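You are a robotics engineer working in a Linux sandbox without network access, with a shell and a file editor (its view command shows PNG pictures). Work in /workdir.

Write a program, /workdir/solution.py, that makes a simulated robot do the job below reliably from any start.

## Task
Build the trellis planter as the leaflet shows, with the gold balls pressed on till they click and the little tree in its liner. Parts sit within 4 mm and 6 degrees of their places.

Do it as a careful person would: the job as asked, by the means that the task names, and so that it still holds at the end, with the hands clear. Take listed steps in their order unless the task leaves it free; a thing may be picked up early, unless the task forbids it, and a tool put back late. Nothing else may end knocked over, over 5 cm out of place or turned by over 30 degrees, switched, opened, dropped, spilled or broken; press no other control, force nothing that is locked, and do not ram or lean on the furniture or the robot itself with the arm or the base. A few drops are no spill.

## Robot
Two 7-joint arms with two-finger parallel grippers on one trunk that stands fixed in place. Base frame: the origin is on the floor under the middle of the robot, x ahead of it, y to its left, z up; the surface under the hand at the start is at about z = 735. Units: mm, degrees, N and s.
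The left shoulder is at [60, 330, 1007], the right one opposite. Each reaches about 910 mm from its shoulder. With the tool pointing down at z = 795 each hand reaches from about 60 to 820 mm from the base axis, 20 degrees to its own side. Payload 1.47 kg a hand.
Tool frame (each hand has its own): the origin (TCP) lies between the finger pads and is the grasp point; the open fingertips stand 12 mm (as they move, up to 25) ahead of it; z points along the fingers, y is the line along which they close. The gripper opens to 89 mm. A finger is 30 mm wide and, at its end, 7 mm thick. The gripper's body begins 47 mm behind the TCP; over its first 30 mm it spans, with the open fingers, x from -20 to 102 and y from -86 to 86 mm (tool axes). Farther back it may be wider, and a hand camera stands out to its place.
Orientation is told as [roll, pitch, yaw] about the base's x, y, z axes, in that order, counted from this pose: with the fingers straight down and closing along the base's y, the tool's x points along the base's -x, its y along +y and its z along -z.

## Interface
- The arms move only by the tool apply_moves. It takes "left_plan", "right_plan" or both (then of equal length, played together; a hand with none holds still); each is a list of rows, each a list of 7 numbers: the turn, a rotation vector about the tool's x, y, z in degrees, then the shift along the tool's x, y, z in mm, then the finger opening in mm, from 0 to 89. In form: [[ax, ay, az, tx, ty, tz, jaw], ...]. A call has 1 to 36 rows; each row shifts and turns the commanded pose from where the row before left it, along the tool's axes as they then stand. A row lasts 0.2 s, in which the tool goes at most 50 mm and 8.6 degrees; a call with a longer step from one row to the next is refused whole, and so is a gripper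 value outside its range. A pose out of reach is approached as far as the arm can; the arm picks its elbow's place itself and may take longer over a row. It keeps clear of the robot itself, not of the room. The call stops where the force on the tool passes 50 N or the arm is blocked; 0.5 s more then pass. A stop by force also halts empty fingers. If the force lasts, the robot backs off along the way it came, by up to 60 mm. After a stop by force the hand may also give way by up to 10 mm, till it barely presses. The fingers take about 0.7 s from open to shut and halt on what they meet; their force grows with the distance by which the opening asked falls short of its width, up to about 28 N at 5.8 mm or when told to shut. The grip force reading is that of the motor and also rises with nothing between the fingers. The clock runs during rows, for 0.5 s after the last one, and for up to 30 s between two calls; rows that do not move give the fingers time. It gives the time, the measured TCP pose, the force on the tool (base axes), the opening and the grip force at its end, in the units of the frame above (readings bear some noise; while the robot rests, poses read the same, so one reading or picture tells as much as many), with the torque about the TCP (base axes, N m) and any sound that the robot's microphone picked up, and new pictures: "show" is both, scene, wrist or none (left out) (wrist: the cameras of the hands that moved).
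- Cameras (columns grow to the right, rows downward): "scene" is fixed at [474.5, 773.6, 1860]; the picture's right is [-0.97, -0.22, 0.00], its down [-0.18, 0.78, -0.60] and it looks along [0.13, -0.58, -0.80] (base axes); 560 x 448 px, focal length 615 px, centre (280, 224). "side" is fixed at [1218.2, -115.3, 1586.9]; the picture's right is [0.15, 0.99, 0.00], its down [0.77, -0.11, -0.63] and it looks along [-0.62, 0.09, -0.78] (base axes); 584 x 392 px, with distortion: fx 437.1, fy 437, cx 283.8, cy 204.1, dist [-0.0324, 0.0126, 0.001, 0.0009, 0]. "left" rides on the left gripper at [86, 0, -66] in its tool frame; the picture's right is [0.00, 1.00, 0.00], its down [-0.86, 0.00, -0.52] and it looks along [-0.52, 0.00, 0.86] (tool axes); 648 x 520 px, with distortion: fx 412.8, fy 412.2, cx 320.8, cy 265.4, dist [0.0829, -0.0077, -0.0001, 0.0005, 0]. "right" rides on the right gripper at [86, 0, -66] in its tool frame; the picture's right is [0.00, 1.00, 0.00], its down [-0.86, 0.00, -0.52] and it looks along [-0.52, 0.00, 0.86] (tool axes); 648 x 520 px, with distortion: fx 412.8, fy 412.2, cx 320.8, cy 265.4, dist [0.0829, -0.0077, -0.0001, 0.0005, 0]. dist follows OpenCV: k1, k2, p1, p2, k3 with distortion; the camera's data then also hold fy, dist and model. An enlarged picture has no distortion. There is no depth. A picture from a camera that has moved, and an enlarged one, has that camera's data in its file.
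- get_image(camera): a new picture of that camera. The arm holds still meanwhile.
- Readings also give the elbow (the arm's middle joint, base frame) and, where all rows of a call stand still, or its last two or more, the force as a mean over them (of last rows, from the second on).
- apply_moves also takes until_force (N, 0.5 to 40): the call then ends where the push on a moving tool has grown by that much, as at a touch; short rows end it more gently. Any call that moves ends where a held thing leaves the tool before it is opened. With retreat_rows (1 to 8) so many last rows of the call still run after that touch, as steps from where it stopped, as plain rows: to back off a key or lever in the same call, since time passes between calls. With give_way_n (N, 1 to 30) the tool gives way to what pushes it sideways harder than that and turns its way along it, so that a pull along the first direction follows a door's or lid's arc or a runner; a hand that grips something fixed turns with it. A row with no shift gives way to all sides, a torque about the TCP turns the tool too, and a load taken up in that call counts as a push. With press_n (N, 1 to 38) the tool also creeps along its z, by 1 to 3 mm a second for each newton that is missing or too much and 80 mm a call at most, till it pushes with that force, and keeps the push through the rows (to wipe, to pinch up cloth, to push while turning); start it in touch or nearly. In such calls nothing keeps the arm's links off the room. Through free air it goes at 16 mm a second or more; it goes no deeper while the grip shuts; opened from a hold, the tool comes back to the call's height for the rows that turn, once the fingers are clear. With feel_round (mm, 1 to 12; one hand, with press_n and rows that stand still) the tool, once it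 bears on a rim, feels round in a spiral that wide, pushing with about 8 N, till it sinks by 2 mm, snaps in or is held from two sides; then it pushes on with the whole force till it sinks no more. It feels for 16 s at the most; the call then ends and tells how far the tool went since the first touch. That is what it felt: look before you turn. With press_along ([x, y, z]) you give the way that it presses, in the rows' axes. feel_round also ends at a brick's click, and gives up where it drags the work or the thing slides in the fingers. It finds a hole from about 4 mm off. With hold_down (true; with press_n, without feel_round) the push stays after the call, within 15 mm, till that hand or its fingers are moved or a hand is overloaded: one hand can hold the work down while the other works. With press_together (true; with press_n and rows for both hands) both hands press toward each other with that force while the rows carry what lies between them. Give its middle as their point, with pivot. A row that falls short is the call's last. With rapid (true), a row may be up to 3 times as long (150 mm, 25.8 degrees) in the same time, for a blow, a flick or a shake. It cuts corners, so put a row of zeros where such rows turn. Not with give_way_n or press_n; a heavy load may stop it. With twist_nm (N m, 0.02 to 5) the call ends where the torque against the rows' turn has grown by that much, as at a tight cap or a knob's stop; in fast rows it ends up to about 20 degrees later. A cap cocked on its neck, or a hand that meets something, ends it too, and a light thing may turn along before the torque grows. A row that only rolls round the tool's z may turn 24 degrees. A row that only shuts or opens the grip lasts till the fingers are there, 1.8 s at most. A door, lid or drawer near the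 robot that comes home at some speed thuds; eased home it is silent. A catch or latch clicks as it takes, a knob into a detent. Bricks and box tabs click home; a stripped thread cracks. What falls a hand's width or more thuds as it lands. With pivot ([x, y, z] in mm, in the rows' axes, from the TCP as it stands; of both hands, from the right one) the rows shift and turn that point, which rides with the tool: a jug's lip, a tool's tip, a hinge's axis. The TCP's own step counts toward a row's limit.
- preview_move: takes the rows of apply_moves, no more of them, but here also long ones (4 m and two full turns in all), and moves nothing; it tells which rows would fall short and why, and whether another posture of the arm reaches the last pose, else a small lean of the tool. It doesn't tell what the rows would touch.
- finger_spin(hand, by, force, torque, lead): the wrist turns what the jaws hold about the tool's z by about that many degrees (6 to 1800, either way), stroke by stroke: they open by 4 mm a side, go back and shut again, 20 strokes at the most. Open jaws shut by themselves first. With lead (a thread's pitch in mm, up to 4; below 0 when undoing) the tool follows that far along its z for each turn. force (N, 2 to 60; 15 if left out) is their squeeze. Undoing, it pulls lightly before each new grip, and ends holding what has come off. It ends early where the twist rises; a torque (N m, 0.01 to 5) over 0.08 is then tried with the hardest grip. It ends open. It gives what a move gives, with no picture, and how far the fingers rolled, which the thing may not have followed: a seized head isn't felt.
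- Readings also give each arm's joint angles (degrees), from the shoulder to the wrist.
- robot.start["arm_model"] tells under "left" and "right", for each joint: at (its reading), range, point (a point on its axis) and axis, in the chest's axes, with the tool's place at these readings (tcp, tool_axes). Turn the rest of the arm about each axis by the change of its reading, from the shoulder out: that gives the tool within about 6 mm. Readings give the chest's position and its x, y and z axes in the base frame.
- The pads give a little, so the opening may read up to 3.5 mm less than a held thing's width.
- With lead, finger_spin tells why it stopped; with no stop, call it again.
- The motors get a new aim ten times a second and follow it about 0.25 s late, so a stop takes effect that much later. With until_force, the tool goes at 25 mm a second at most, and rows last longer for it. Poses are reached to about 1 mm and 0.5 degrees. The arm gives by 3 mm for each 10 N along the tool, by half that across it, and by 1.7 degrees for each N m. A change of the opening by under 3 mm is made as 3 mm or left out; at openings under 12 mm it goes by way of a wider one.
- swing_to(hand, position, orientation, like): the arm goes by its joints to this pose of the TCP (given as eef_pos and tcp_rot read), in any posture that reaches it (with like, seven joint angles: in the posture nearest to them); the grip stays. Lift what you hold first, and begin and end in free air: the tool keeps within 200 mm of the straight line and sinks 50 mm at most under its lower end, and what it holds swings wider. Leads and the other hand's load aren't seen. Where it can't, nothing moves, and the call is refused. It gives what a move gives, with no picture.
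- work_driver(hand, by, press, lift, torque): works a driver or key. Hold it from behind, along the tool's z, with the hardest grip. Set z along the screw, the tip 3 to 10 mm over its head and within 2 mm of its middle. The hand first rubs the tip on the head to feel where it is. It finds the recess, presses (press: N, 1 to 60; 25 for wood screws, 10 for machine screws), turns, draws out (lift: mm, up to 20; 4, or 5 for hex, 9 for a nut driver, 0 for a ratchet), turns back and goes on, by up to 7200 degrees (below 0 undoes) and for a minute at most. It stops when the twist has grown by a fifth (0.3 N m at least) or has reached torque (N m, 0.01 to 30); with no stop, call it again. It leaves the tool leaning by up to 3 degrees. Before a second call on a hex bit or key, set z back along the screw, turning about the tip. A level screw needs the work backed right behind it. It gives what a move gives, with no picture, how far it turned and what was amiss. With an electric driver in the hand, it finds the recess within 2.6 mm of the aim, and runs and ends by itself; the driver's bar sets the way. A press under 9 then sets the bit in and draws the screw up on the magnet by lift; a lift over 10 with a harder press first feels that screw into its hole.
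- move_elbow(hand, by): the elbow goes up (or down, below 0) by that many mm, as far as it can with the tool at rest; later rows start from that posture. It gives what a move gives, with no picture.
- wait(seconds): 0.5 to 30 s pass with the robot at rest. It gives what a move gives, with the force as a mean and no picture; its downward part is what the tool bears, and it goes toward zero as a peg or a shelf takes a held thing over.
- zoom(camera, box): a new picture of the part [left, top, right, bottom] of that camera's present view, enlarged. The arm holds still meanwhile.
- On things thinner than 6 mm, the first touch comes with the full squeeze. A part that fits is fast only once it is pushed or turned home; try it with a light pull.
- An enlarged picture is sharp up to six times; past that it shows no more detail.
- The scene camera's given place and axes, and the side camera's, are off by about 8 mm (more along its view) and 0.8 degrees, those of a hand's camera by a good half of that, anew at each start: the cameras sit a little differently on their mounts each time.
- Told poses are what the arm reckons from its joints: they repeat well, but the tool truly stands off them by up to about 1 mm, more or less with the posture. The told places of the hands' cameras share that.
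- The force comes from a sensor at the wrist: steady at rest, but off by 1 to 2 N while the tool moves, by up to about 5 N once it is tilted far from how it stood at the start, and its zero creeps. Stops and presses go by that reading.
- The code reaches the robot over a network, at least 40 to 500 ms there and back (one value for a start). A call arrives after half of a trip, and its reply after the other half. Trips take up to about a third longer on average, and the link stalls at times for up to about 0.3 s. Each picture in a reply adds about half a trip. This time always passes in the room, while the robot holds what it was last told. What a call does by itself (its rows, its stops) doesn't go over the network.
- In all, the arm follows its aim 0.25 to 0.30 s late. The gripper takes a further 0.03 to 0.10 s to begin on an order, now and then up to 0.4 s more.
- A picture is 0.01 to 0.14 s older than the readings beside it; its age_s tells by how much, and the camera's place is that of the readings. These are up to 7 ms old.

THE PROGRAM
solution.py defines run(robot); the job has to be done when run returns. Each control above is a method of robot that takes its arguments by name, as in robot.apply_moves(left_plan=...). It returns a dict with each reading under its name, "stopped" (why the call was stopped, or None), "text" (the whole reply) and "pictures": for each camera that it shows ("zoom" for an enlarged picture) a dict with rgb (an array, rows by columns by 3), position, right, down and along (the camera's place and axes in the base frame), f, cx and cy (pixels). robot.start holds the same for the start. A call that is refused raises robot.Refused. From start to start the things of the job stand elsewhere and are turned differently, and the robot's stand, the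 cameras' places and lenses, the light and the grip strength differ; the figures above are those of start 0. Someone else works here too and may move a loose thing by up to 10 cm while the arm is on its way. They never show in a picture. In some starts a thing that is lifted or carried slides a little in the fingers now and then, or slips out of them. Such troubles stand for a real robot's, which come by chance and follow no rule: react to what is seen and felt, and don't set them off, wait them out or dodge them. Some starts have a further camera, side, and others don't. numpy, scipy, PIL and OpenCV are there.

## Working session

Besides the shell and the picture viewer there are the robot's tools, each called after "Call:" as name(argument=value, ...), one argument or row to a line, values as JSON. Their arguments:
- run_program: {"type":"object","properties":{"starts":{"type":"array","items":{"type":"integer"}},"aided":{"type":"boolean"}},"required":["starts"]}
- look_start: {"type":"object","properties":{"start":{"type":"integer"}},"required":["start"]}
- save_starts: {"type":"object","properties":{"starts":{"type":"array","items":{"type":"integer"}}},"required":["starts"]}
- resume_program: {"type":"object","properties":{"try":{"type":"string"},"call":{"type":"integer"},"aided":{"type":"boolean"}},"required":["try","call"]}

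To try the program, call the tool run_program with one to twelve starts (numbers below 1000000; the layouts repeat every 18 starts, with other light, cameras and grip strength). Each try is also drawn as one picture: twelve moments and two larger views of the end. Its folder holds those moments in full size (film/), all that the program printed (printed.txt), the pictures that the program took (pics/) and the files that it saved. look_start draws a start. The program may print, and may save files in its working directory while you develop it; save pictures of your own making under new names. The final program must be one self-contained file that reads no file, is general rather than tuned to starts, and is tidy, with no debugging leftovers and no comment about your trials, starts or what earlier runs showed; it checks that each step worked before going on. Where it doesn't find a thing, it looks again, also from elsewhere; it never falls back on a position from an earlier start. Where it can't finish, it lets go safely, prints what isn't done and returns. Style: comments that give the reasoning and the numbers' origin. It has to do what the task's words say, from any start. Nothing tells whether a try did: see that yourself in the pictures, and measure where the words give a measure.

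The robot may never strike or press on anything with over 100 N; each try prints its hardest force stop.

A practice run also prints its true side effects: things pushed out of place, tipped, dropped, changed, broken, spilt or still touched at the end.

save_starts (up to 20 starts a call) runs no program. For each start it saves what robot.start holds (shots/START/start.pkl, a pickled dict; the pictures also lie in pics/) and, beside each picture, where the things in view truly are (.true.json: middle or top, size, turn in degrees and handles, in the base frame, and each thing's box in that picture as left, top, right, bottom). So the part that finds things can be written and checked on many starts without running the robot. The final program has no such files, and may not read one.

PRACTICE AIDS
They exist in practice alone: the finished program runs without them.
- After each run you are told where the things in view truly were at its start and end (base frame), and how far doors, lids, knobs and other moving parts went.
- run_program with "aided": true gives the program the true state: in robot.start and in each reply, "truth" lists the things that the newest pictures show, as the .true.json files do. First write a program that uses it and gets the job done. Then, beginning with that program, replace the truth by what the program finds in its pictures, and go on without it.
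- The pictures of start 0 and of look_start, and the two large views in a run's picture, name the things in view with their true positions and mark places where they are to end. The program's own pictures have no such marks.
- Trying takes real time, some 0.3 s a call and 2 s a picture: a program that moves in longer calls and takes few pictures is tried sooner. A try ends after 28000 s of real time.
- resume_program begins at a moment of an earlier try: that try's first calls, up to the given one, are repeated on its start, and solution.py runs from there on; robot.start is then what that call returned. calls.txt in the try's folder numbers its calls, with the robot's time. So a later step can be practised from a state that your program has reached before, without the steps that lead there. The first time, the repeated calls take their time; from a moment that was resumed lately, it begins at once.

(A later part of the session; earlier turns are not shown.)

```bash
cd /workdir && cat src/70_job.py dev/hooks.py dev/mk.sh
```

```text
# --------------------------------------------------------------------------
# The job
# --------------------------------------------------------------------------

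STANDOFF = 70.0     # the hand looks at a part, and leaves it, from this far
# Where to aim next if a part lands beside its hole, in units of the hole's play.
SEARCH = [(0, 0), (0, 0), (1, 0), (-1, 0), (0, 1), (0, -1), (1, 1), (-1, -1), (1, -1), (-1, 1)]
PLAY = {"post": 1.0, "panel": 1.5, "rim": 2.0, "ball": 1.5, "liner": 3.0, "tree": 2.5}


def in_place(kind, T, goal):
    """Within the task's 4 mm and 6 degrees, less what the cameras may be off."""
    return (length(middle_of(kind, T) - middle_of(kind, goal)) < 3.2 + (kind == "ball")
            and angle(T[:3, 2], goal[:3, 2]) < 5)


class Builder:
    def __init__(self, robot):
        readings = dict(robot.start)
        self.robot = robot
        self.arms = [Arm(robot, name, readings) for name in ("left", "right")]
        self.bench = Bench()
        self.carrying = None        # the plan whose part is in a hand

    # ---- Getting to know the table

    def overview(self, arm, shift=0.0):
        """Pictures of this arm's half of the table, from above the tallest part."""
        arm.jaw, views = WIDE_OPEN, []
        for x, y in ((500, 450), (500, 270), (500, 90), (770, 90), (770, 270), (770, 450)):
            x, y = x + shift * np.sign(670 - x) / 2, (y + shift) * arm.side
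            goal = arm.within_reach(camera_at((x, y, 1180), 180, 31 + (670 - x) / 8))
            arm.travel(arm.sweep(arm.tool, goal))
            views.append(arm.look())
        arm.travel(arm.sweep(arm.tool, arm.rest))
        return views

    def views_of_base(self, arm):
        """Pictures of the base with the hand turned and tilted, which tell the camera's mount."""
        views = []
        for turn, tilt, away in ((0, 45, 350), (90, 0, 360), (90, 31, 325), (160, 15, 325)):
            goal = camera_at(self.bench.base.position, 180 - arm.side * turn, tilt)
            goal = arm.within_reach(shifted(goal, -away * (goal @ CAMERA)[:3, 2]))
            arm.travel(arm.sweep(arm.tool, goal))
            views.append(arm.look())
        arm.travel(arm.sweep(arm.tool, arm.rest))
        return views

    def prepare(self):
        """Find the base, calibrate both cameras on it, then find all parts."""
        bench = self.bench
        for arm in self.arms:
            arm.get_ready()
        for shift in (0, 90, -60):
            halves = [self.overview(arm, shift) for arm in self.arms]
            # Till they are calibrated the two cameras disagree, so each searches alone.
            if any(find(bench, half, "base", 1, bench.table + BOARD_THICK) for half in halves):
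                break
        else:
            raise Trouble("the base is nowhere to be seen")
        base = bench.base = bench.all("base")[0]
        seen = []
        for arm, half in zip(self.arms, halves):
            # At rest, a hand watches the planter from the side and out of the other's way.
            offset = np.array([-300, 400 * arm.side, 330])
            arm.rest = camera_at(base.position + offset, heading(-offset), -35)
            seen.append(calibrate(arm, half + self.views_of_base(arm), base.pose))
        base.pose = shifted(turned(seen[0], turn_between(*seen) / 2, seen[0][:3, 3]),
                            (seen[1] - seen[0])[:3, 3] / 2)
        for arm, T in zip(self.arms, seen):
            arm.bias = base.position - T[:3, 3]

        views = halves[0] + halves[1]
        board = Match(views, "board", pose(base.position - BASE_THICK * UP), [base])
        board.scan((120, 120, 0, 0, 0, 0), 4).refine((5, 5, 0, 0, 0, 2))
        bench.add("board", board.pose)
        bench.table = board.pose[2, 3] - BOARD_THICK
        bench.front = board.pose[0, 3] - BOARD_HALF[0] - 35
        self.take_stock(views)
        for kind in ("post", "panel", "rim"):
            for thing in bench.all(kind):
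                bench.add(f"{kind} rack", thing.pose if kind == "panel" else pose(thing.position))

    def take_stock(self, views):
        """Find all parts that are not accounted for, on table or board, else on the base."""
        bench = self.bench
        for support in (bench.table + 7, bench.base.position[2]):
            for kind in (kind for kind in RESTS if kind in SEATS):
                missing = len(SEATS[kind]) - len(bench.all(kind))
                if missing:
                    find(bench, views, kind, missing, support)

    def survey(self, kind, shift):
        """Look the whole table over. A part of this kind may also have landed in a seat."""
        bench = self.bench
        views = [view for arm in self.arms for view in self.overview(arm, shift)]
        bench.things = bench.others(*(thing for kind in SEATS for thing in bench.loose(kind)))
        for seat in bench.free_seats(kind):
            goal = bench.base.pose @ seat
            match = locate(bench, views, kind, goal)
            DEBUG("seat " + kind, match.quality > 0.6, match.quality, match.pose, 0, match.count)
            if match.quality > 0.6:
                bench.add(kind, match.pose).seat = seat if in_place(kind, match.pose, goal) else None
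        self.take_stock(views)

    # ---- Looking at the work

    def park(self, arm):
        if length((arm.tool - arm.rest)[:3, 3]) > 5:
            arm.travel(self.bench.route(arm, arm.rest))
        if arm.jaw < WIDE_OPEN:
            arm.set_jaw(WIDE_OPEN)

    def make_way(self, arm):
        """Bring the other arm to its rest, and return it."""
        other = next(other for other in self.arms if other is not arm)
        self.park(other)
        return other

    def both_views(self, arm, thing, T):
        """What the working hand and the resting hand see of the thing at T."""
        bench, base, watcher = self.bench, self.bench.base, self.make_way(arm)
        points = np.vstack([carry(T, part_spheres(thing.kind)[:, :3]),
                            carry(base.pose, [(x, y, 0) for x, y in CORNERS])])
        around = np.vstack([points + step for step in 35 * np.vstack([np.eye(3), -np.eye(3)])])
        views = [arm.look(), watcher.look(around)]
        # Half a metre away, the resting arm's small errors count: line its picture up on the base.
        match = Match(views[1:], "base", base.pose, bench.others(base, thing))
        match.scan((5, 5, 0, 0, 0, 0), 1).refine((3, 3, 1, 0, 0, 0.2))
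        NOTE("watch", match, views[1])
        if match.quality > 0.5:
            views[1].told = base.pose @ inverse(match.pose) @ views[1].told
        return views

    def gauge(self, plan):
        """Measure how the part sits in the hand. Returns how far its foot was from where it was thought."""
        arm, kind = plan.arm, plan.thing.kind
        self.check_grip(plan)
        views = self.both_views(arm, plan.thing, arm.tool @ plan.held)
        guess = arm.tool @ plan.held
        frame = shifted(arm.tool, carry(guess, plan.grip.point) - arm.tool[:3, 3])
        # Between flat pads it can only slide in their plane and turn about the closing line.
        for span, step in (((6, 1, 6, 0, 6, 0), (1.5, 1, 1.5, 1, 2, 1)),
                           ((18, 0, 18, 0, 45, 0), 3)):
            match = Match(views, kind, guess, self.bench.others(plan.thing), frame)
            match.scan(span, step).refine((3, 1, 3, 2, 4, 2))
            NOTE("gauge", match, views)
            if match.quality > 0.5:
                plan.held = inverse(arm.tool) @ match.pose
                return length((match.pose - guess)[:3, 3]) + angle(match.pose[:3, 2], guess[:3, 2])
        raise Trouble(f"the {kind} is not to be seen in the hand")

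    def check_grip(self, plan):
        # The pads give by up to 3.5 mm, and the crown is lumpy.
        slack = 12 if plan.grip.width > 40 else min(4, 0.7 * plan.grip.width)
        if not -slack < plan.arm.width - plan.grip.width < slack + 3:
            raise Slipped(f"the fingers read {plan.arm.width} mm, which is no {plan.thing.kind}")

    # ---- Handling a part

    def take(self, plan):
        """Look at the part from close by, grip it and lift it."""
        arm, thing, bench = plan.arm, plan.thing, self.bench
        self.make_way(arm)
        arm.jaw = plan.grip.opening
        arm.travel(bench.route(arm, arm.within_reach(shifted(plan.pick, plan.way_in * STANDOFF))))
        view = arm.look()
        match = Match([view], thing.kind, thing.pose, bench.others(thing),
                      pose(carry(thing.pose, plan.grip.point)))
        match.scan((6, 6, 0, 0, 0, 0), 1.5).refine((3, 3, 0.2, 0.2, 0.2, 5))
        NOTE("pre", match, [view])
        if match.quality < 0.5:
            raise Trouble(f"the {thing.kind} is no longer where it was")
        thing.pose = match.pose
        arm.travel([shifted(plan.pick, plan.way_in * 48)])
        if thing.kind == "rim" and plan.nudged:
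            self.slide_over(plan)
        arm.go(plan.pick, step=5, until_force=6)
        if length((plan.pick - arm.tool)[:3, 3]) > 3:
            raise Trouble(f"the fingers met something on their way to the {thing.kind}")
        arm.set_jaw(0)
        self.check_grip(plan)
        self.carrying = plan
        arm.travel(plan.lift, step=12 if thing.lies else 6)
        self.check_grip(plan)

    def slide_over(self, plan):
        """Pinch the rim with the very fingertips, and slide it till they can get past its rack."""
        arm = plan.arm
        lowest = carry(plan.pick, [(x, 0, fingertip(plan.grip.width)) for x in (-15, 15)])[:, 2].min()
        up = UP * (plan.thing.position[2] + 2.5 - lowest)
        pinch = shifted(plan.thing.pose @ plan.grip.pose, up)
        arm.follow([shifted(pinch, 15 * plan.way_in), pinch], step=5, until_force=6)
        arm.set_jaw(0)
        self.check_grip(plan)
        arm.go(shifted(plan.pick, up), step=3)
        arm.set_jaw(plan.grip.opening)

    def above(self, plan, height, aside=(0, 0), turn=(0, 0, 0)):
        """The tool's pose with the part this far above its goal."""
        return plan.goal @ pose((*aside, height), turn) @ inverse(plan.held)

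    def gap(self, plan):
        """How far the part still is above its goal."""
        return (plan.arm.tool @ plan.held - plan.goal)[2, 3]

    def line_up(self, plan):
        """Bring the part over its goal, till the pictures show it where it is thought to be."""
        for _ in range(4):
            hover = self.above(plan, plan.entry + HOVER)
            plan.arm.travel(self.bench.route(plan.arm, hover, (plan.thing, plan.held)))
            if self.gauge(plan) < 4:
                return
            if choose_turn(self.bench, plan, plan.goal, {}) == np.inf:
                NOTE("no turn", None, None)

    def enter(self, plan, aside):
        """Lower the part gently into the mouth of its seat. Tells whether it went in."""
        arm, mouth = plan.arm, plan.entry
        if plan.thing.kind == "panel" and mouth:
            # The grooves leave 1 mm a side. Tipped by 4 degrees, one corner dips in well inside
            # its groove and is slid home; that leaves all the play to the other corner.
            path = [self.above(plan, mouth + height, aside + (x, 0), (0, tip, 0))
                    for x, height, tip in ((-2, 12, 4), (-2, 7, 4), (-2, 0.5, 4), (1.3, 0, 4),
                                           (1.3, -7, 4), (0, -14, 0))]
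        else:
            path = [self.above(plan, mouth + height, aside) for height in (8, 3, -7)]
        # Two short steps down, each mending the last one's miss, take up the joints' slack.
        for T in path[:2]:
            arm.go(T, step=4, until_force=4)
        arm.follow(path[2:], step=1.2, until_force=4)
        return self.gap(plan) < mouth - 5 - 5 * (plan.thing.kind == "panel")

    def lower(self, plan):
        """Lower the part till it bears. Tells whether that is at its goal."""
        arm = plan.arm
        for force in (4, 9):        # the second is for a part that only rubs
            if self.gap(plan) > 12:
                arm.go(self.above(plan, 7), step=5, until_force=force + 1)
            if self.gap(plan) < 12:
                arm.go(self.above(plan, -6), step=1.5, until_force=force)
            # A ball first rests on its catch, 2 mm up.
            if self.gap(plan) < 2.5 + 2 * (plan.thing.kind == "ball"):
                return True
        return False

    def insert(self, plan):
        arm, kind = plan.arm, plan.thing.kind
        for step in SEARCH:
            self.line_up(plan)
            entered = not plan.entry or self.enter(plan, PLAY[kind] * np.array(step))
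            NOTE("entered", entered, self.gap(plan))
            if entered and self.lower(plan):
                NOTE("lowered", True, self.gap(plan))
                return
            arm.go(shifted(arm.tool, UP * (plan.entry + HOVER - self.gap(plan))), step=6)
        raise Trouble(f"the {kind} does not go in")

    def press_home(self, ball):
        """Press a ball down with the shut fingertips. In a grip it would slide at about 20 N."""
        arm, top = pressing_pose(self.arms, ball)
        self.make_way(arm)
        arm.set_jaw(0)
        arm.travel(self.bench.route(arm, shifted(top, 12 * UP)))
        for force in (28, 38):      # push fits take up to 24 N
            arm.heard = ""
            # The arm gives 0.7 mm for each newton, so the aim lies well below the ball's top.
            arm.go(shifted(top, -force * UP), step=1.6, until_force=force)
            NOTE("press", arm.heard, (arm.tool - top)[:3, 3])
            ball.clicked = "snap" in arm.heard or "click" in arm.heard
            arm.travel([shifted(top, 12 * UP)], step=6)
            if ball.clicked:
                return
        # It may have clicked earlier. On its catch it would stand 2 mm proud.
        match = self.sighting(arm, ball, self.bench.base.pose @ ball.seat)
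        ball.clicked = match.quality > 0.4 and match.change[2] < 1.2
        if not ball.clicked:
            raise Trouble("a ball does not click")

    def let_go(self, plan):
        arm = plan.arm
        arm.set_jaw(plan.grip.release)
        self.carrying = None
        arm.travel([shifted(arm.tool, plan.way_out * 40),
                    arm.within_reach(shifted(arm.tool, plan.way_out * STANDOFF))], step=12)

    def sighting(self, arm, thing, T):
        """The fit, in both hands' pictures, of a thing that should be at T."""
        views = self.both_views(arm, thing, T)
        match = Match(views, thing.kind, T, self.bench.others(thing), pose(middle_of(thing.kind, T)))
        match.scan((3, 3, 6, 0, 0, 0), 1.5).refine((3, 3, 3, 1, 1, 3))
        NOTE("inspect", match, views)
        return match

    def move(self, plan):
        """Bring a part to its goal, and check in the pictures that it stays there."""
        NOTE("plan", plan, None)
        thing = plan.thing
        self.take(plan)
        self.insert(plan)
        self.let_go(plan)
        match = self.sighting(plan.arm, thing, plan.goal)
        if match.quality < 0.4 or not in_place(thing.kind, match.pose, plan.goal):
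            raise Trouble(f"the {thing.kind} is not where it was put")
        thing.pose = match.pose
        if plan.entry:
            thing.seat = inverse(self.bench.base.pose) @ plan.goal

    # ---- The whole

    def put_back(self, plan):
        """Lower the carried part to where it was taken from, and open the hand there."""
        arm = plan.arm
        arm.follow(self.bench.route(arm, plan.lift[-1], (plan.thing, plan.held)))
        arm.follow(plan.lift[::-1] + [plan.pick], step=3, until_force=5)

    def clear_hands(self):
        """Put back what is held, and draw both hands out to their rest."""
        plan, self.carrying = self.carrying, None
        if plan:
            try:
                self.check_grip(plan)
                self.put_back(plan)
            except Slipped:
                pass
        for arm in self.arms:
            if length((arm.tool - arm.rest)[:3, 3]) > 5:
                if arm.jaw == 0:
                    arm.set_jaw(min(max(arm.width, 3) + 10, WIDE_OPEN))
                arm.go(arm.within_reach(arm.tool @ pose((0, 0, -40))), step=12)
            self.park(arm)

    def advance(self, kind):
        """Do the next thing that this step of the leaflet needs. Tells whether there was any."""
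        bench = self.bench
        unpressed = [ball for ball in bench.all("ball") if ball.seat is not None and not ball.clicked]
        if unpressed:
            self.press_home(unpressed[0])
        elif not bench.free_seats(kind):
            return False
        elif bench.loose(kind):
            self.move(next_plan(bench, self.arms, kind))
        else:
            raise Trouble(f"no loose {kind} is to be seen")
        return True

    def build(self):
        self.prepare()
        for kind in SEATS:
            mishaps, busy = 0, True
            while busy:
                try:
                    busy = self.advance(kind)
                except Trouble as trouble:
                    print(f"Looking again: {trouble}.")
                    NOTE("trouble", trouble, None)
                    mishaps += 1
                    if mishaps > 3:
                        raise
                    self.clear_hands()
                    self.survey(kind, (0, 90, -60)[(mishaps - 1) % 3])


def NOTE(*a): pass


def run(robot):
    builder = Builder(robot)
    try:
        builder.build()
        print("The planter is built.")
    except Trouble as trouble:
        print(f"Stopped: {trouble}.")
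    builder.clear_hands()


import pickle as _pk, time as _tm, traceback as _tb
np.set_printoptions(precision=1,suppress=True,linewidth=260)
_F=open('log.txt','w')
def _log(*a): print(*a,file=_F,flush=True)
class Spy:
    def __init__(s,robot):
        s.r=robot; s.start=robot.start; s.Refused=robot.Refused; s.n=0; s.truth=robot.start.get('truth') or []; s.time=0; s.prev=[]
    def __getattr__(s,name):
        def call(**kw):
            s.n+=1
            try: o=getattr(s.r,name)(**kw)
            except s.r.Refused as e:
                _log(s.n,name,'REFUSED',e); raise
            if o.get('pictures'): s.prev=s.truth; s.truth=o.get('truth') or []
            h=kw.get('hand') or ('left' if 'left_plan' in kw else 'right' if 'right_plan' in kw else None)
            if h and 'time_s' in o:
                s.time=o['time_s']
                op=' '.join(f'{k[:5]}={v}' for k,v in kw.items() if k in('until_force','press_n','feel_round'))
                _log(str(s.n),name[:2],h[0],'%.0f'%o['time_s'],len(kw.get(h+'_plan',[])),op,*[str(x).replace(',','') for x in (o[h+'_eef_pos'],o[h+'_tcp_rot'],'F',o[h+'_contact_force'],'w',o[h+'_width'],o[h+'_finger_force'],'q',np.round(o[h+'_joint angles']).astype(int).tolist())],(o['stopped'] or '').replace("the force on the tool changed by as much as was asked; the commanded pose now lies on the row's line, as far along as the tool got",'TOUCH'),o.get('heard') or '')
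            elif o.get('heard'): _log(s.n,name,o['heard'])
            return o
        return call
_H={'post':68,'panel':49,'rim':4.5,'liner':60,'tree':108,'ball':16.5,'base':-11}
_vi=View.__init__
def _init(s,picture,arm):
    _vi(s,picture,arm); s.raw=picture; s.rd={k:v for k,v in arm.readings.items() if k.startswith(('left_','right_'))}; s.n=_S.n; s.truth=_S.truth
View.__init__=_init
def _pack(v): return dict(pic={**v.raw,'rgb':cv2.imencode('.jpg',v.raw['rgb'],[1,97,cv2.IMWRITE_JPEG_SAMPLING_FACTOR,cv2.IMWRITE_JPEG_SAMPLING_FACTOR_444])[1]},rd=v.rd,hand=v.arm.name,told=v.told,n=v.n,truth=v.truth)
def _save(tag,views,**kw):
    _pk.dump(dict(views=[_pack(v) for v in views],things=[(t.kind,t.pose,t.seat) for t in _B.bench.things],arms={a.name:(a.camera,a.bias) for a in _B.arms},**kw),open(f'{_S.n:04d}_{tag}.pkl','wb'))
def _vs(kind,T,views):
    c=carry(T,(0,0,_H[kind])); tr=[t for v in views for t in v.truth if kind in t['name']]
    if not tr: return ''
    t=min(tr,key=lambda t:length(t['centre']-c)); return 'vs %s tilt %.1f/%s'%(c-t['centre'],angle(T[:3,2],UP),t['tilt'])
def DEBUG(kind,ok,q,T=None,s=0,n=0):
    if kind=='cal': _log('CAL n',ok,'rms %.2f'%q.fun.std(),q.x[:3],q.x[3:6]*10)
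    elif ok or q>.5: _log('FIND',kind,ok,'q %.2f n %d s %.2f'%(q,n,s),T[:3,3],'tilt %.0f'%angle(T[:3,2],UP))
_ts=Builder.take_stock
def _take(s,views,*a):
    _save('stock',views); return _ts(s,views,*a)
Builder.take_stock=_take
_bi=Builder.__init__
def _binit(s,robot):
    global _B
    _B=s; _bi(s,robot)
Builder.__init__=_binit
def NOTE(tag,a=None,b=None):
    if tag=='plan': _log('PLAN',a.thing.kind,a.arm.name,a.thing.position,'tilt %.0f'%a.thing.tilt,'->',a.goal[:3,3],'grip',a.grip.tilt,'cost %.1f'%a.cost,'nudged'*a.nudged)
    elif tag=='watch': _log('  watch q %.2f n %d'%(a.quality,a.count),a.change[:3])
    elif isinstance(a,Match):
        _log(' ',tag.upper(),a.kind,'q %.2f n %d'%(a.quality,a.count),a.change,_vs(a.kind,a.pose,b))
        _save(tag+'_'+a.kind,b,kind=a.kind,guess=a.guess,frame=a.frame,pose=a.pose,others=[(t.kind,t.pose) for t in a.others])
    elif tag=='trouble': _log('TROUBLE',_S.n,a); print('   at call',_S.n)
    else: _log(' ',tag.upper(),a,np.round(b,1) if b is not None else '')
_run=run
def run(robot):
    global _S
    _S=Spy(robot)
    try: _run(_S)
    except Exception as e:
        _log(_tb.format_exc()); print('CRASH',repr(e)[:150])
#!/bin/bash
cd /workdir; cat src/[0-9]*.py dev/hooks.py > solution.py; python3 -m py_compile solution.py && echo built
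```

```bash
cd /workdir && cat src/50_vision.py src/60_find.py
```

```text
# --------------------------------------------------------------------------
# Seeing: a part's known edges are laid over the pictures and moved till they fit
# --------------------------------------------------------------------------

def line(a, b, spacing=3.0):
    """Samples (point, direction) along a straight edge, off its very ends."""
    a, b = np.array(a, float), np.array(b, float)
    count = max(int(length(b - a) / spacing), 2)
    return np.c_[np.linspace(a, b, count + 2)[1:-1], np.tile(unit(b - a), (count, 1))]


def ring(middle, radius, count, normal=UP):
    u = unit(np.cross(normal, (0.6, 0.8, 0.01)))
    v = np.cross(normal, u)
    a = np.linspace(0, 2 * np.pi, count, endpoint=False)[:, None]
    return np.c_[middle + radius * (np.cos(a) * u + np.sin(a) * v), np.cos(a) * v - np.sin(a) * u]


def flanks(eye, low, high, spacing):
    """The two outlines of a cone between the circles low and high, each (radius, z)."""
    radius_at_eye = low[0] + (high[0] - low[0]) * (eye[2] - low[1]) / (high[1] - low[1])
    if abs(radius_at_eye) >= length(eye[:2]):
        return np.zeros((0, 6))
    aside = np.degrees(np.arccos(radius_at_eye / length(eye[:2])))
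    ends = [(radius, 0, z) for radius, z in (low, high)]
    return np.vstack([line(*carry(spin(heading(eye) + a), ends), spacing) for a in (aside, -aside)])


def horizon(eye, radius, height, count):
    """The outline of a sphere on the part's axis."""
    toward = eye - height * UP
    share = radius / length(toward)
    return ring(height * UP + toward * share ** 2, radius * np.sqrt(1 - share ** 2), count,
                unit(toward))


def repeated(edges, angles=(0, 90, 180, 270)):
    edges = np.vstack(edges)
    return np.vstack([np.c_[carry(spin(a), edges[:, :3]), carry(spin(a), edges[:, 3:])]
                      for a in angles])


def side(half, z, spacing):
    """One side of a level square round the axis."""
    return line((half, -half, z), (half, half, z), spacing)


GROOVE_HALF, CORE_HALF, TENON_HALF, PIN_RADIUS, FRAME = 3.0, 6.0, 6.7, 3.5, 9.0
CREASES = {
    "board": repeated([line((*BOARD_HALF, 0), (s * BOARD_HALF[0], -s * BOARD_HALF[1], 0), 12)
                       for s in (-1, 1)], (0, 180)),
    "base": repeated([side(BASE_HALF, 0, 5),
                      repeated([side(SOCKET_HALF, 0, 3)]) + [CORNER, CORNER, 0, 0, 0, 0]]),
    "post": repeated(
        [line((POST_HALF, y, TENON), (POST_HALF, y, POST_TOP - 4), 6)
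         for y in (-GROOVE_HALF, GROOVE_HALF, POST_HALF)]
        + [line((POST_HALF, s * 4.5, z), (POST_HALF, s * POST_HALF, z), 1.5)
           for s in (-1, 1) for z in (TENON, POST_TOP)]
        + [line((CORE_HALF, -4, POST_TOP), (CORE_HALF, 4, POST_TOP), 2), side(TENON_HALF, 1.4, 2),
           line((TENON_HALF, TENON_HALF, 1), (TENON_HALF, TENON_HALF, TENON), 3)]),
    "panel": repeated(
        [line((-half, PANEL_FACE, z), (half, PANEL_FACE, z), 5) for half, z in (
            (PANEL_HALF, 0), (PANEL_HALF, PANEL_TOP),
            (PANEL_HALF - FRAME, FRAME - 1), (PANEL_HALF - FRAME, PANEL_TOP - FRAME + 1))]
        + [line((s * x, PANEL_FACE, z), (s * x, PANEL_FACE, PANEL_TOP - z), 5)
           for s in (-1, 1) for x, z in ((PANEL_HALF, 0), (PANEL_HALF - FRAME, FRAME))]
        # Seen edge on, only these short edges tell how far along its own plane it is.
        + [line((x, -1.7, z), (x, 1.7, z), 0.5) for x, z in (
            (PANEL_HALF, 0), (PANEL_HALF, PANEL_TOP))], (0, 180)),
    "rim": repeated([side(half, z, 4) for half in (RIM_HALF, RIM_INNER) for z in (0, RIM_THICK)]
                    + [ring((CORNER, CORNER, RIM_THICK), 4.3, 16)]),
    "ball": ring((0, 0, 0), NECK_RADIUS, 30),
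    "liner": np.vstack([ring((0, 0, LINER_TOP), LINER_RADIUS, 72),
                        ring((0, 0, 0), LINER_RADIUS - 2, 48)]),
    "tree": np.vstack([ring((0, 0, POT_TOP), POT_RADIUS, 60), ring((0, 0, 0), POT_RADIUS - 2, 48)]),
}
# What hides edges: finer than SOLIDS where that covers grooves or a taper.
OPAQUE = {
    **SOLIDS,
    "post": [box((0, 0, POST_TOP / 2), (CORE_HALF, CORE_HALF, POST_TOP / 2)),
             drum(PIN_RADIUS, POST_TOP, PIN_TOP - 2)]
    + [box((6.75 * a, 6.75 * b, TENON + WALL_TOP / 2), (3.75, 3.75, WALL_TOP / 2))
       for a in (-1, 1) for b in (-1, 1)],
    "liner": [drum(LINER_RADIUS - 2, 0, LINER_TOP), drum(LINER_RADIUS, LINER_TOP - 2, LINER_TOP)],
    "tree": [drum(POT_RADIUS - 2, 0, POT_TOP + 3), drum(POT_RADIUS, POT_TOP - 2, POT_TOP),
             *SOLIDS["tree"][1:]],
}


def edges_of(kind, eye):
    """Edge samples in the part's frame: its creases, and its round outlines as seen from eye."""
    found = [CREASES[kind]]
    if kind == "post":
        found += [flanks(eye, (PIN_RADIUS, POST_TOP), (PIN_RADIUS, PIN_TOP - 4), 2),
                  flanks(eye, (PIN_RADIUS, PIN_TOP - 4), (1.5, PIN_TOP), 1.5)]
    elif kind == "ball":    # it is faceted, so its outline is a little smaller than its girth
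        found += [flanks(eye, (NECK_RADIUS, 0), (NECK_RADIUS - 0.2, 11), 1.5),
                  horizon(eye, BALL_RADIUS - 0.15, BALL_MIDDLE, 48)]
    elif kind == "liner":
        found += [flanks(eye, (LINER_RADIUS - 2, 0), (LINER_RADIUS, LINER_TOP), 6)]
    elif kind == "tree":
        found += [flanks(eye, (POT_RADIUS - 2, 0), (POT_RADIUS, POT_TOP), 5),
                  flanks(eye, (TRUNK_RADIUS, POT_TOP + 15), (TRUNK_RADIUS, POT_TOP + 69), 5),
                  horizon(eye, CROWN_RADIUS, CROWN_MIDDLE, 36)]
    return np.vstack(found)


def hidden(points, eye, solids, margin):
    """Which points the solids, grown by margin, hide from the eye."""
    rays = eye - points + 1e-9
    out = np.zeros(len(points), bool)
    for shape, middle, half in solids:
        start, half = points - middle, half + margin
        enter, leave = np.zeros(len(points)), np.ones(len(points))
        round_axes = {"box": 0, "drum": 2, "globe": 3}[shape]
        if round_axes:
            s, r = start[:, :round_axes], rays[:, :round_axes]
            a, b = (r * r).sum(1), (s * r).sum(1)
            root = np.sqrt(np.maximum(b * b - a * ((s * s).sum(1) - half[0] ** 2), 0))
            enter, leave = np.maximum(enter, (-b - root) / a), np.minimum(leave, (-b + root) / a)
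        for axis in range(round_axes - 3, 0):
            hits = (np.array([[-1], [1]]) * half[axis] - start[:, axis]) / rays[:, axis]
            enter, leave = np.maximum(enter, hits.min(0)), np.minimum(leave, hits.max(0))
        out |= enter < leave
    return out


def finger_solids(opening):
    tip, y = fingertip(opening), opening / 2
    return [box((0, s * (y + out), tip - back), half) for s in (-1, 1) for out, back, half in (
        (3.5, 19, (16, 3.5, 19)), (8, 25, (10, 7, 14)), (14, 55, (15, 12, 21)))]


def ramp(value, low, high):
    return np.clip((value - low) / (high - low), 0, 1).astype(np.float32)


def sample(image, pixels):
    """The image's values at pixels, an array of shape (rows, columns, 2); zero outside."""
    return cv2.remap(image, pixels.astype(np.float32), None, cv2.INTER_LINEAR)


def agreement(grain, pixels, normals):
    """1 where a strong edge runs square to the normal, -1 where it runs along it."""
    grain, nx, ny = sample(grain, pixels), normals[..., 0], normals[..., 1]
    return grain[..., 0] * (nx * nx - ny * ny) + grain[..., 1] * 2 * nx * ny


class View:
    """A picture from a hand camera, with where that hand stood."""

    def __init__(self, picture, arm):
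        self.arm, self.told = arm, shifted(arm.tool, -arm.bias)
        self.fingers = finger_solids(arm.width)
        self.focal = np.array([picture["f"], picture.get("fy", picture["f"])])
        self.centre = np.array([picture["cx"], picture["cy"]]) - 0.5
        self.distortion = picture.get("dist", np.zeros(5))
        rgb = picture["rgb"].astype(np.float32)
        self.size = np.array(rgb.shape[1::-1])
        self.tone = 16 * np.sqrt(rgb + 8)       # evens out the contrast in light and shade

        # Which way edges run, as a doubled angle, so that light-dark equals dark-light.
        smooth = cv2.GaussianBlur(self.tone, (0, 0), 0.9)
        gx, gy = (cv2.Sobel(smooth, -1, *order, scale=1 / 8) for order in ((1, 0), (0, 1)))
        xx, yy, xy = (gx * gx).sum(2), (gy * gy).sum(2), (gx * gy).sum(2)
        self.grain = np.dstack([xx - yy, 2 * xy]) / (xx + yy + 16)[..., None]

        # Colours by channel ratios, which hold in any light. Each ramp lies between the
        # part's ratio and that of board or table.
        red, green, blue = np.log(cv2.GaussianBlur(rgb, (0, 0), 1.2) + 4).transpose(2, 0, 1)
        greenish = ramp(green - red + 0.2 * (green - blue), 0.0, 0.08) * ramp(green - blue, 0.06, 0.14)
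        self.colours = {
            "green": greenish,
            "sage": greenish * ramp(red - blue, 0.55, 0.4),
            "gold": ramp(red - blue, 0.8, 1.1) * ramp(red - green, 0.05, 0.15),
            "zinc": ramp(red - blue, 0.3, 0.12) * ramp(green - blue, 0.22, 0.12) * ramp(green, 5.2, 4.8)}

    @property
    def tool(self):
        return shifted(self.told, self.arm.bias)

    @property
    def pose(self):
        return self.tool @ self.arm.camera

    def project(self, points, camera=None):
        """Pixels of points in the base frame; far outside for what is out of the lens's field."""
        q = carry(inverse(self.pose if camera is None else camera), points)
        x, y = (np.clip(q[..., i] / np.maximum(q[..., 2], 1e-3), -2, 2) for i in (0, 1))
        k1, k2, p1, p2, k3 = self.distortion
        r = x * x + y * y
        bulge = 1 + r * (k1 + r * (k2 + r * k3))
        return self.centre + self.focal * np.stack(
            [x * bulge + 2 * p1 * x * y + p2 * (r + 2 * x * x),
             y * bulge + 2 * p2 * x * y + p1 * (r + 2 * y * y)], -1)

    def sees(self, points):
        """Which points are in the picture and not behind the fingers."""
        pixels = self.project(points)
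        return ((pixels > 4) & (pixels < self.size - 5)).all(1) & ~hidden(
            carry(inverse(self.tool), points), self.arm.camera[:3, 3], self.fingers, 0.8)

    def visible_edges(self, kind, T, others):
        eye = self.pose[:3, 3]
        own_eye = carry(inverse(T), eye)
        edges = edges_of(kind, own_eye)
        edges = edges[~hidden(edges[:, :3], own_eye, OPAQUE[kind], -0.3)]
        points = carry(T, edges[:, :3])
        keep = self.sees(points)
        for other in others:
            back = inverse(other.pose)
            keep &= ~hidden(carry(back, points), carry(back, eye), OPAQUE[other.kind], -0.3)
        return edges[keep]

    def trace(self, edges, poses):
        """Pixels and unit normals of edge samples, for one pose or a stack of them."""
        turn = np.swapaxes(poses[..., :3, :3], -1, -2)
        points = edges[:, :3] @ turn + poses[..., None, :3, 3]
        pixels = self.project(points)
        along = unit(self.project(points + 0.2 * edges[:, 3:] @ turn) - pixels)
        return pixels, along[..., ::-1] * [1, -1]

    def nearest_edges(self, pixels, normals, reach):
        """Along each normal, the offset of the best colour step nearby, and whether there is one."""
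        steps = np.arange(-reach - 2, reach + 2.1, 0.5)
        across = pixels[:, None] + steps[:, None] * normals[:, None]
        along = (normals[:, ::-1] * [1, -1])[:, None]
        profile = sum(sample(self.tone, np.clip(across + k * along, 0, self.size - 1))
                      for k in (-1.2, 0, 1.2)) / 3
        slope = 2 * np.linalg.norm(
            ndimage.gaussian_filter1d(profile, 1.5, axis=1, order=1, mode="nearest"), axis=2)
        before, here, after = slope[:, :-2], slope[:, 1:-1], slope[:, 2:]
        merit = ((here >= before) & (here > after)) * np.sqrt(here) * np.exp(-(steps[1:-1] / reach) ** 2)
        best = np.arange(len(pixels)), merit.argmax(1)
        curve = np.minimum(before[best] - 2 * here[best] + after[best], -1e-6)
        offsets = steps[1:-1][best[1]] + 0.25 * (before[best] - after[best]) / curve
        found = (merit[best] > 0) & (here[best] > 2.5)      # noise alone stays under this
        found &= agreement(self.grain, (pixels + offsets[:, None] * normals)[None], normals)[0] > 0.15
        return np.where(found, offsets, 0), found


class Match:
    """Finds a thing's pose in some views, starting from a guess.

    Changes of pose are six numbers: a shift along and a turn about the axes of frame.
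    """

    def __init__(self, views, kind, guess, others=(), frame=None):
        self.views, self.kind, self.guess, self.others = views, kind, guess, others
        self.frame = pose(guess[:3, 3]) if frame is None else frame
        self.change = np.zeros(6)
        self.quality = 0.0      # the share of its visible edges that the pictures confirm
        self.count = 0          # how many edge samples are in view

    def posed(self, changes):
        changes = np.atleast_2d(changes)
        moves = np.tile(np.eye(4), (len(changes), 1, 1))
        moves[:, :3, :3] = Rotation.from_rotvec(changes[:, 3:], degrees=True).as_matrix()
        moves[:, :3, 3] = changes[:, :3]
        return self.frame @ moves @ (inverse(self.frame) @ self.guess)

    @property
    def pose(self):
        return self.posed(self.change)[0]

    def in_sight(self):
        pairs = [(view, view.visible_edges(self.kind, self.pose, self.others)) for view in self.views]
        self.count = sum(len(edges) for _, edges in pairs)
        return [(view, edges) for view, edges in pairs if len(edges)]

    def scan(self, span, step):
        """Try a grid of changes, out to span in each of the six, and keep the best."""
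        step = np.broadcast_to(step, 6)
        axes = [np.arange(-int(s / d), int(s / d) + 1) * d for s, d in zip(span, step)]
        changes = self.change + np.array(list(itertools.product(*axes)))
        poses, total = self.posed(changes), np.zeros(len(changes))
        for view, edges in self.in_sight():
            pixels, normals = view.trace(edges, poses)
            spacing = step[0] * view.focal[0] / length((view.pose - self.pose)[:3, 3])
            grain = cv2.GaussianBlur(view.grain, (0, 0), max(0.4 * spacing, 0.5))
            total += agreement(grain, pixels, normals).sum(1)
        if self.count:
            # Where the pictures leave a direction open, stay with the guess.
            far = (((changes - self.change) / np.maximum(span, 1)) ** 2).sum(1)
            self.change = changes[(total / self.count - 0.02 * far).argmax()]
        return self

    def refine(self, spread, reaches=(5, 3, 2, 2)):
        """Robust least squares on the edges' offsets; spread is how far off the guess may be."""
        prior = 1 / np.maximum(spread, 1e-3) ** 2
        for reach in reaches:
            poses = self.posed(self.change + np.vstack([np.zeros(6), 0.01 * np.eye(6)]))
            slopes, offsets = [np.zeros((0, 6))], [np.zeros(0)]
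            for view, edges in self.in_sight():
                pixels, normals = view.trace(edges, poses)
                offset, found = view.nearest_edges(pixels[0], normals[0], reach)
                slopes.append(((pixels[1:] - pixels[0]) * normals[0]).sum(2).T[found] / 0.01)
                offsets.append(offset[found])
            J, offsets, step = np.vstack(slopes), np.concatenate(offsets), np.zeros(6)
            for scale in np.maximum(0.6 * reach * 0.7 ** np.arange(7), 0.6):
                weights = 1 / (1 + ((offsets - J @ step) / scale) ** 2)
                step = np.linalg.solve(J.T @ (J * weights[:, None]) + np.diag(prior),
                                       J.T @ (weights * offsets) - prior * self.change)
            self.change = self.change + step
            self.quality = (np.abs(offsets - J @ step) < 1.2).sum() / max(self.count, 20)
        return self


# --------------------------------------------------------------------------
# Finding things on the table
# --------------------------------------------------------------------------

CELL = 2.5
FIELD = np.stack(np.meshgrid(np.arange(420, 1000, CELL), np.arange(-740, 740, CELL),
                             indexing="ij"), -1)       # all of the table that the arms can reach
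COLOUR = {"ball": "gold", "liner": "zinc", "tree": "green"}     # the rest is painted sage


def lying(tilt, middle, height):
    return pose((0, 0, height), (tilt, 0, 0)) @ pose((0, 0, -middle))


# How each kind can rest: its pose over the support, the height of a telling cross-section,
# and the turn about the vertical after which it looks the same.
RESTS = {
    "base": [(pose((0, 0, BASE_THICK)), BASE_THICK - 1, 90)],
    "tree": [(pose(), POT_TOP - 10, 1), (lying(89, 80, POT_RADIUS), POT_RADIUS, 360)],
    "liner": [(pose(), LINER_TOP - 2, 1), (lying(89, 60, LINER_RADIUS - 1), LINER_RADIUS, 360)],
    "rim": [(pose((0, 0, 10)), 17, 90)],
    "panel": [(pose(), PANEL_TOP - 4, 180)],
    "post": [(pose(), POST_TOP - 12, 90), (lying(90, 66, POST_HALF), POST_HALF, 360)],
    "ball": [(pose(), BALL_MIDDLE, 1), (lying(79, BALL_MIDDLE, BALL_RADIUS), BALL_RADIUS, 360)],
}


def at_height(plane, z):
    return np.dstack([plane, np.full(plane.shape[:2], z)])


def colour_slice(views, colour, z):
    """For each cell of the table at height z: how much of the colour the views show there.

    Only what really is at that height shows in all of them at the same cell.
    """
    total = count = 0
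    for view in views:
        image = view.colours[colour]
        seen = sample(np.dstack([image, np.ones_like(image)]), view.project(at_height(FIELD, z)))
        total, count = total + seen[..., 0], count + seen[..., 1]
    return (total / np.maximum(count, 2)) ** 2


def candidates(bench, views, kind, support, rest, height, period):
    """Rough poses where the colour has the shape of the part's cross-section, the best first."""
    patch = np.stack(np.meshgrid(*[np.arange(-60, 61) * CELL] * 2, indexing="ij"), -1)
    colours = colour_slice(views, COLOUR.get(kind, "sage"), support + height)
    yaws, scores = np.arange(0, period, 10), []
    for yaw in yaws:
        inside = Thing(kind, spin(yaw) @ rest).distance(at_height(patch, height)) < 0.3
        around = ndimage.binary_dilation(inside, iterations=5) & ~inside
        scores.append(cv2.filter2D(colours, -1, inside / inside.sum() - around / around.sum()))
    best = np.max(scores, 0)
    peaks = zip(*np.nonzero((best == ndimage.maximum_filter(best, 15)) & (best > 0.1)
                            & (FIELD[..., 0] > bench.front)))
    for i, j in sorted(peaks, key=lambda cell: -best[cell]):
        yaw = yaws[np.argmax([score[i, j] for score in scores])]
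        T = pose((*FIELD[i, j], support), (0, 0, yaw)) @ rest
        if not bench.occupied(kind, T):
            yield T, best[i, j]


def locate(bench, views, kind, guess):
    """The fit of a thing that is known to within about 10 mm and 10 degrees."""
    middle = middle_of(kind, guess)
    match = Match([view for view in views if view.sees(middle[None])[0]], kind, guess,
                  list(bench.things), pose(middle))
    match.scan((6, 6, 12, 0, 0, 6), (3, 3, 4, 1, 1, 6))
    if kind == "ball":      # only its small neck tells which way it lies
        match.scan((1.5, 1.5, 0, 0, 0, 60), (1.5, 1.5, 1, 1, 1, 10))
    return match.refine((8, 8, 8, 1, 1, 8), (6, 4, 3, 2, 2))


def find(bench, views, kind, count, support):
    """Add up to count things of a kind, resting at about that height, to the bench."""
    rated = []
    for way in RESTS[kind]:
        for guess, score in itertools.islice(candidates(bench, views, kind, support, *way), count + 4):
            match = locate(bench, views, kind, guess)
            middle = middle_of(kind, match.pose)
            # A lying ball looks much like a standing one, but its middle is 9 mm lower.
            afloat = middle[2] - middle_of(kind, way[0])[2] - bench.support(middle)
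            rated.append((match.quality - 0.2 * (kind == "ball" and abs(afloat) > 4.5), match.pose, score, match.count))
    found = []
    for quality, T, score, n in sorted(rated, key=lambda pair: -pair[0]):
        ok = quality > 0.55 and len(found) < count and not bench.occupied(kind, T)
        DEBUG(kind, ok, quality, T, score, n)
        if ok:
            found.append(bench.add(kind, T))
    return found


def DEBUG(*a): pass


def calibrate(arm, views, guess):
    """Find how the camera really sits on the hand, from views of the base. Returns the base's pose.

    The told mount is several mm off, and the sockets leave half a millimetre.
    """
    marks = np.array([(k * x, k * y, 0) for x, y in CORNERS for k in (0.8, BASE_HALF / CORNER)])
    seen = []
    for view in views:
        if view.sees(carry(guess, marks)).mean() > 0.7:
            match = Match([view], "base", guess).scan((21, 21, 12, 0, 0, 0), (3, 3, 6, 1, 1, 1))
            if match.refine((20, 20, 20, 2, 2, 5), (10, 6, 3, 2, 2)).quality > 0.7:
                seen.append((view, view.project(carry(match.pose, marks))))
    if len(seen) < 2:
        raise Trouble(f"the {arm.name} hand did not see enough of the base")

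    def unpack(x):
        return CAMERA @ pose(x[:3], x[3:6]), levelled(guess) @ pose(x[6:9], (0, 0, x[9]))

    def misfit(x):
        camera, base = unpack(x)
        errors = [(view.project(carry(base, marks), view.tool @ camera) - pixels).ravel()
                  for view, pixels in seen]
        # The last terms hold what the views leave open near the told mount.
        return np.concatenate(errors + [x[:3] / 8, x[3:6]])

    result = optimize.least_squares(misfit, np.zeros(10))
    DEBUG("cal", len(seen), result)
    arm.camera, base = unpack(result.x)
    return base
```

```bash
cd /workdir && cat dev/off.py dev/t7.py dev/sect.sh; df -h . | tail -1; ls runs; du -sh runs/* | tail -8; ls runs/008_start3 | head -100 | tr '\n' ' '
```

```text
import sys,os,glob,pickle,time,json
src=''.join(open(f).read() for f in sorted(glob.glob('/workdir/src/[1-7]*.py')))
D_=f'/tmp/lib{os.getpid()}'; os.makedirs(D_,exist_ok=True); open(D_+'/lib.py','w').write(src); sys.path.insert(0,D_)
from lib import *
np.set_printoptions(precision=1,suppress=True,linewidth=220)
class FR: start=pickle.load(open('/workdir/shots/0/start.pkl','rb'))
def mkarms():
    rd=dict(FR.start); return {h:Arm(FR,h,rd) for h in('left','right')}
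def loadv(f,arms):
    pic,rd,meta=pickle.load(open(f,'rb')); a=arms[meta['hand']]; a.readings.update(rd)
    if not isinstance(pic['rgb'],np.ndarray) or pic['rgb'].ndim<3: pic['rgb']=cv2.imdecode(pic['rgb'],1)
    v=View(pic,a); v.meta=meta; v.rgb=pic['rgb']; v.name=os.path.basename(f); return v
def draw(v,items,others=(),crop=True,size=400):
    S=3; im=cv2.resize((255*(v.rgb/255.)**0.7).astype(np.uint8),None,fx=S,fy=S,interpolation=cv2.INTER_CUBIC); allp=[]
    for kind,T,col in items:
        e=v.visible_edges(kind,T,[o for o in others if o.pose is not T])
        if len(e):
            p,_=v.trace(e,T); allp.append(p)
            for q in p: cv2.circle(im,(int((q[0]+.5)*S),int((q[1]+.5)*S)),2 if crop else 3,col,-1)
    if crop and allp:
        p=np.vstack(allp)*S; c=(p.min(0)+p.max(0))/2; h=(p.max(0)-p.min(0)).max()/2+30
        im=cv2.getRectSubPix(im,(int(2*h),int(2*h)),tuple(c)); im=cv2.resize(im,(size,size),interpolation=cv2.INTER_AREA)
    else: im=cv2.resize(im,(size,size if crop else size*520//648),interpolation=cv2.INTER_AREA)
    im=np.ascontiguousarray(im[::-1,::-1]); cv2.putText(im,v.name[:-4],(3,14),0,0.5,(255,255,0)); return im
def sheet(ims,f,cols=4):
    while len(ims)%cols: ims=ims+[ims[0]*0]
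    cv2.imwrite(f,np.vstack([np.hstack(ims[i:i+cols]) for i in range(0,len(ims),cols)])[...,::-1])
"""planner-only dry run on the true layouts"""
from off import *
NAMES={'grooved post':('post',68),'trellis panel':('panel',49),'planter rim':('rim',4.0),'zinc liner':('liner',60),'silk box tree':('tree',108),'ball finial':('ball',16)}
def layout(n):
    th={}
    for f in glob.glob(f'/workdir/shots/{n}/pics/*.true.json'):
        for t in json.load(open(f))['things']: th[(t['name'],tuple(t['centre']))]=t
    b=Bench()
    for t in th.values():
        if t['name'] in NAMES:
            k,h=NAMES[t['name']]; T=pose(t['centre'],(0,0,t['yaw']))@pose(turn=(t['tilt'],0,0))@pose((0,0,-h)); x=b.add(k,T)
            if k in('post','panel','rim'): b.add(k+' rack',T if k=='panel' else pose(x.position))
    y0=b.all('rim')[0].position[1]; b.base=b.add('base',pose((615,y0,767))); b.add('board',pose((695,y0,745)))
    return b
def setpose(a,T):
    a.readings[a.name+'_eef_pos']=T[:3,3]; a.readings[a.name+'_tcp_rot']=Rotation.from_matrix((T@FINGERS_DOWN)[:3,:3]).as_euler('xyz',degrees=True)
def dry(b,arms,kinds=SEATS):
    for a in arms:
        off=np.array([-300,400*a.side,330]); a.rest=camera_at(b.base.position+off,heading(-off),-35); setpose(a,a.rest)
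    for kind in kinds:
        k=0
        while b.free_seats(kind) and k<7:
            k+=1
            try:
                p=next_plan(b,arms,kind); a=p.arm; a.jaw=a.readings[a.name+'_width']=p.grip.opening
                print(kind[:2]+('*' if p.thing.lies else '')+('' if p.entry else '>spot%s'%p.goal[:2,3]),a.name[0],'%d/%d %.1f'%(angle(-p.pick[:3,2],UP),p.grip.tilt,p.cost),end='; ')
                r=b.route(a,a.within_reach(shifted(p.pick,p.way_in*70))); setpose(a,p.lift[-1])
                T=p.goal@p.grip.pose; r+=b.route(a,shifted(T,UP*(p.entry+HOVER)),(p.thing,p.held)); setpose(a,a.within_reach(shifted(T,p.way_out*70)))
                bad=[a.posture(T)[:3] for T in r if not 12<a.posture(T)[1]<128 or abs(a.posture(T)[2])>165]
                if bad: print('[ROUTE',np.array(bad[len(bad)//2]),']',end='')
            except Trouble as e: print('TROUBLE',e,end=''); return
            p.thing.pose=p.goal
            if p.entry: p.thing.seat=inverse(b.base.pose)@p.goal
if __name__=='__main__':
  for n in sys.argv[1:]:
    t=time.time(); print(n,end=': '); dry(layout(n),list(mkarms().values())); print('cpu %.0f'%(time.time()-t))
#!/bin/bash
# sect.sh run n : n-th PLAN section
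awk -v n=$2 '/^PLAN/{c++} c==n' $1/log.txt | sed 's/apply //; s/, / /g; s/ q \[[^]]*\]//' | cut -c1-${3:-220}
/dev/vda        252G  8.1G   74G  10% /
002_start0
003_start0
004_start0
005_start0
005_start1
006_start1
006_start13
006_start17
006_start3
006_start4
006_start8
007_start0
007_start1
008_start2
008_start3
008_start4
008_start5
008_start6
008_start7
64M	runs/007_start0
76M	runs/007_start1
1.2G	runs/008_start2
103M	runs/008_start3
2.1G	runs/008_start4
1.6G	runs/008_start5
64M	runs/008_start6
1.1G	runs/008_start7
0068_stock.pkl 0071_pre_post.pkl 0080_gauge_post.pkl 0090_inspect_post.pkl 0093_pre_post.pkl 0102_gauge_post.pkl 0112_inspect_post.pkl 0115_pre_post.pkl 0124_gauge_post.pkl 0134_inspect_post.pkl 0139_pre_post.pkl 0148_gauge_post.pkl 0158_inspect_post.pkl 0161_pre_panel.pkl 0170_gauge_panel.pkl 0181_inspect_panel.pkl 0184_pre_panel.pkl 0193_gauge_panel.pkl 0204_inspect_panel.pkl 0207_pre_panel.pkl 0216_gauge_panel.pkl 0227_inspect_panel.pkl 0269_stock.pkl 0273_pre_panel.pkl 0282_gauge_panel.pkl 0293_inspect_panel.pkl 0299_pre_rim.pkl 0312_gauge_rim.pkl 0323_inspect_rim.pkl 0329_pre_ball.pkl 0338_gauge_ball.pkl 0348_inspect_ball.pkl 0355_pre_ball.pkl 0364_gauge_ball.pkl 0369_gauge_ball.pkl 0379_inspect_ball.pkl 0386_pre_ball.pkl 0395_gauge_ball.pkl 0400_gauge_ball.pkl 0410_inspect_ball.pkl 0421_pre_ball.pkl 0430_gauge_ball.pkl 0435_gauge_ball.pkl 0440_gauge_ball.pkl 0450_inspect_ball.pkl 0459_pre_liner.pkl 0468_gauge_liner.pkl 0473_gauge_liner.pkl 0484_inspect_liner.pkl 0490_pre_tree.pkl 0499_gauge_tree.pkl 0545_stock.pkl 0548_pre_tree.pkl 0557_gauge_tree.pkl 0604_stock.pkl 0608_pre_tree.pkl 0617_gauge_tree.pkl 0663_stock.pkl 0666_pre_tree.pkl 0675_gauge_tree.pkl calls.txt film film.png log.txt pics printed.txt solution.py 
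```

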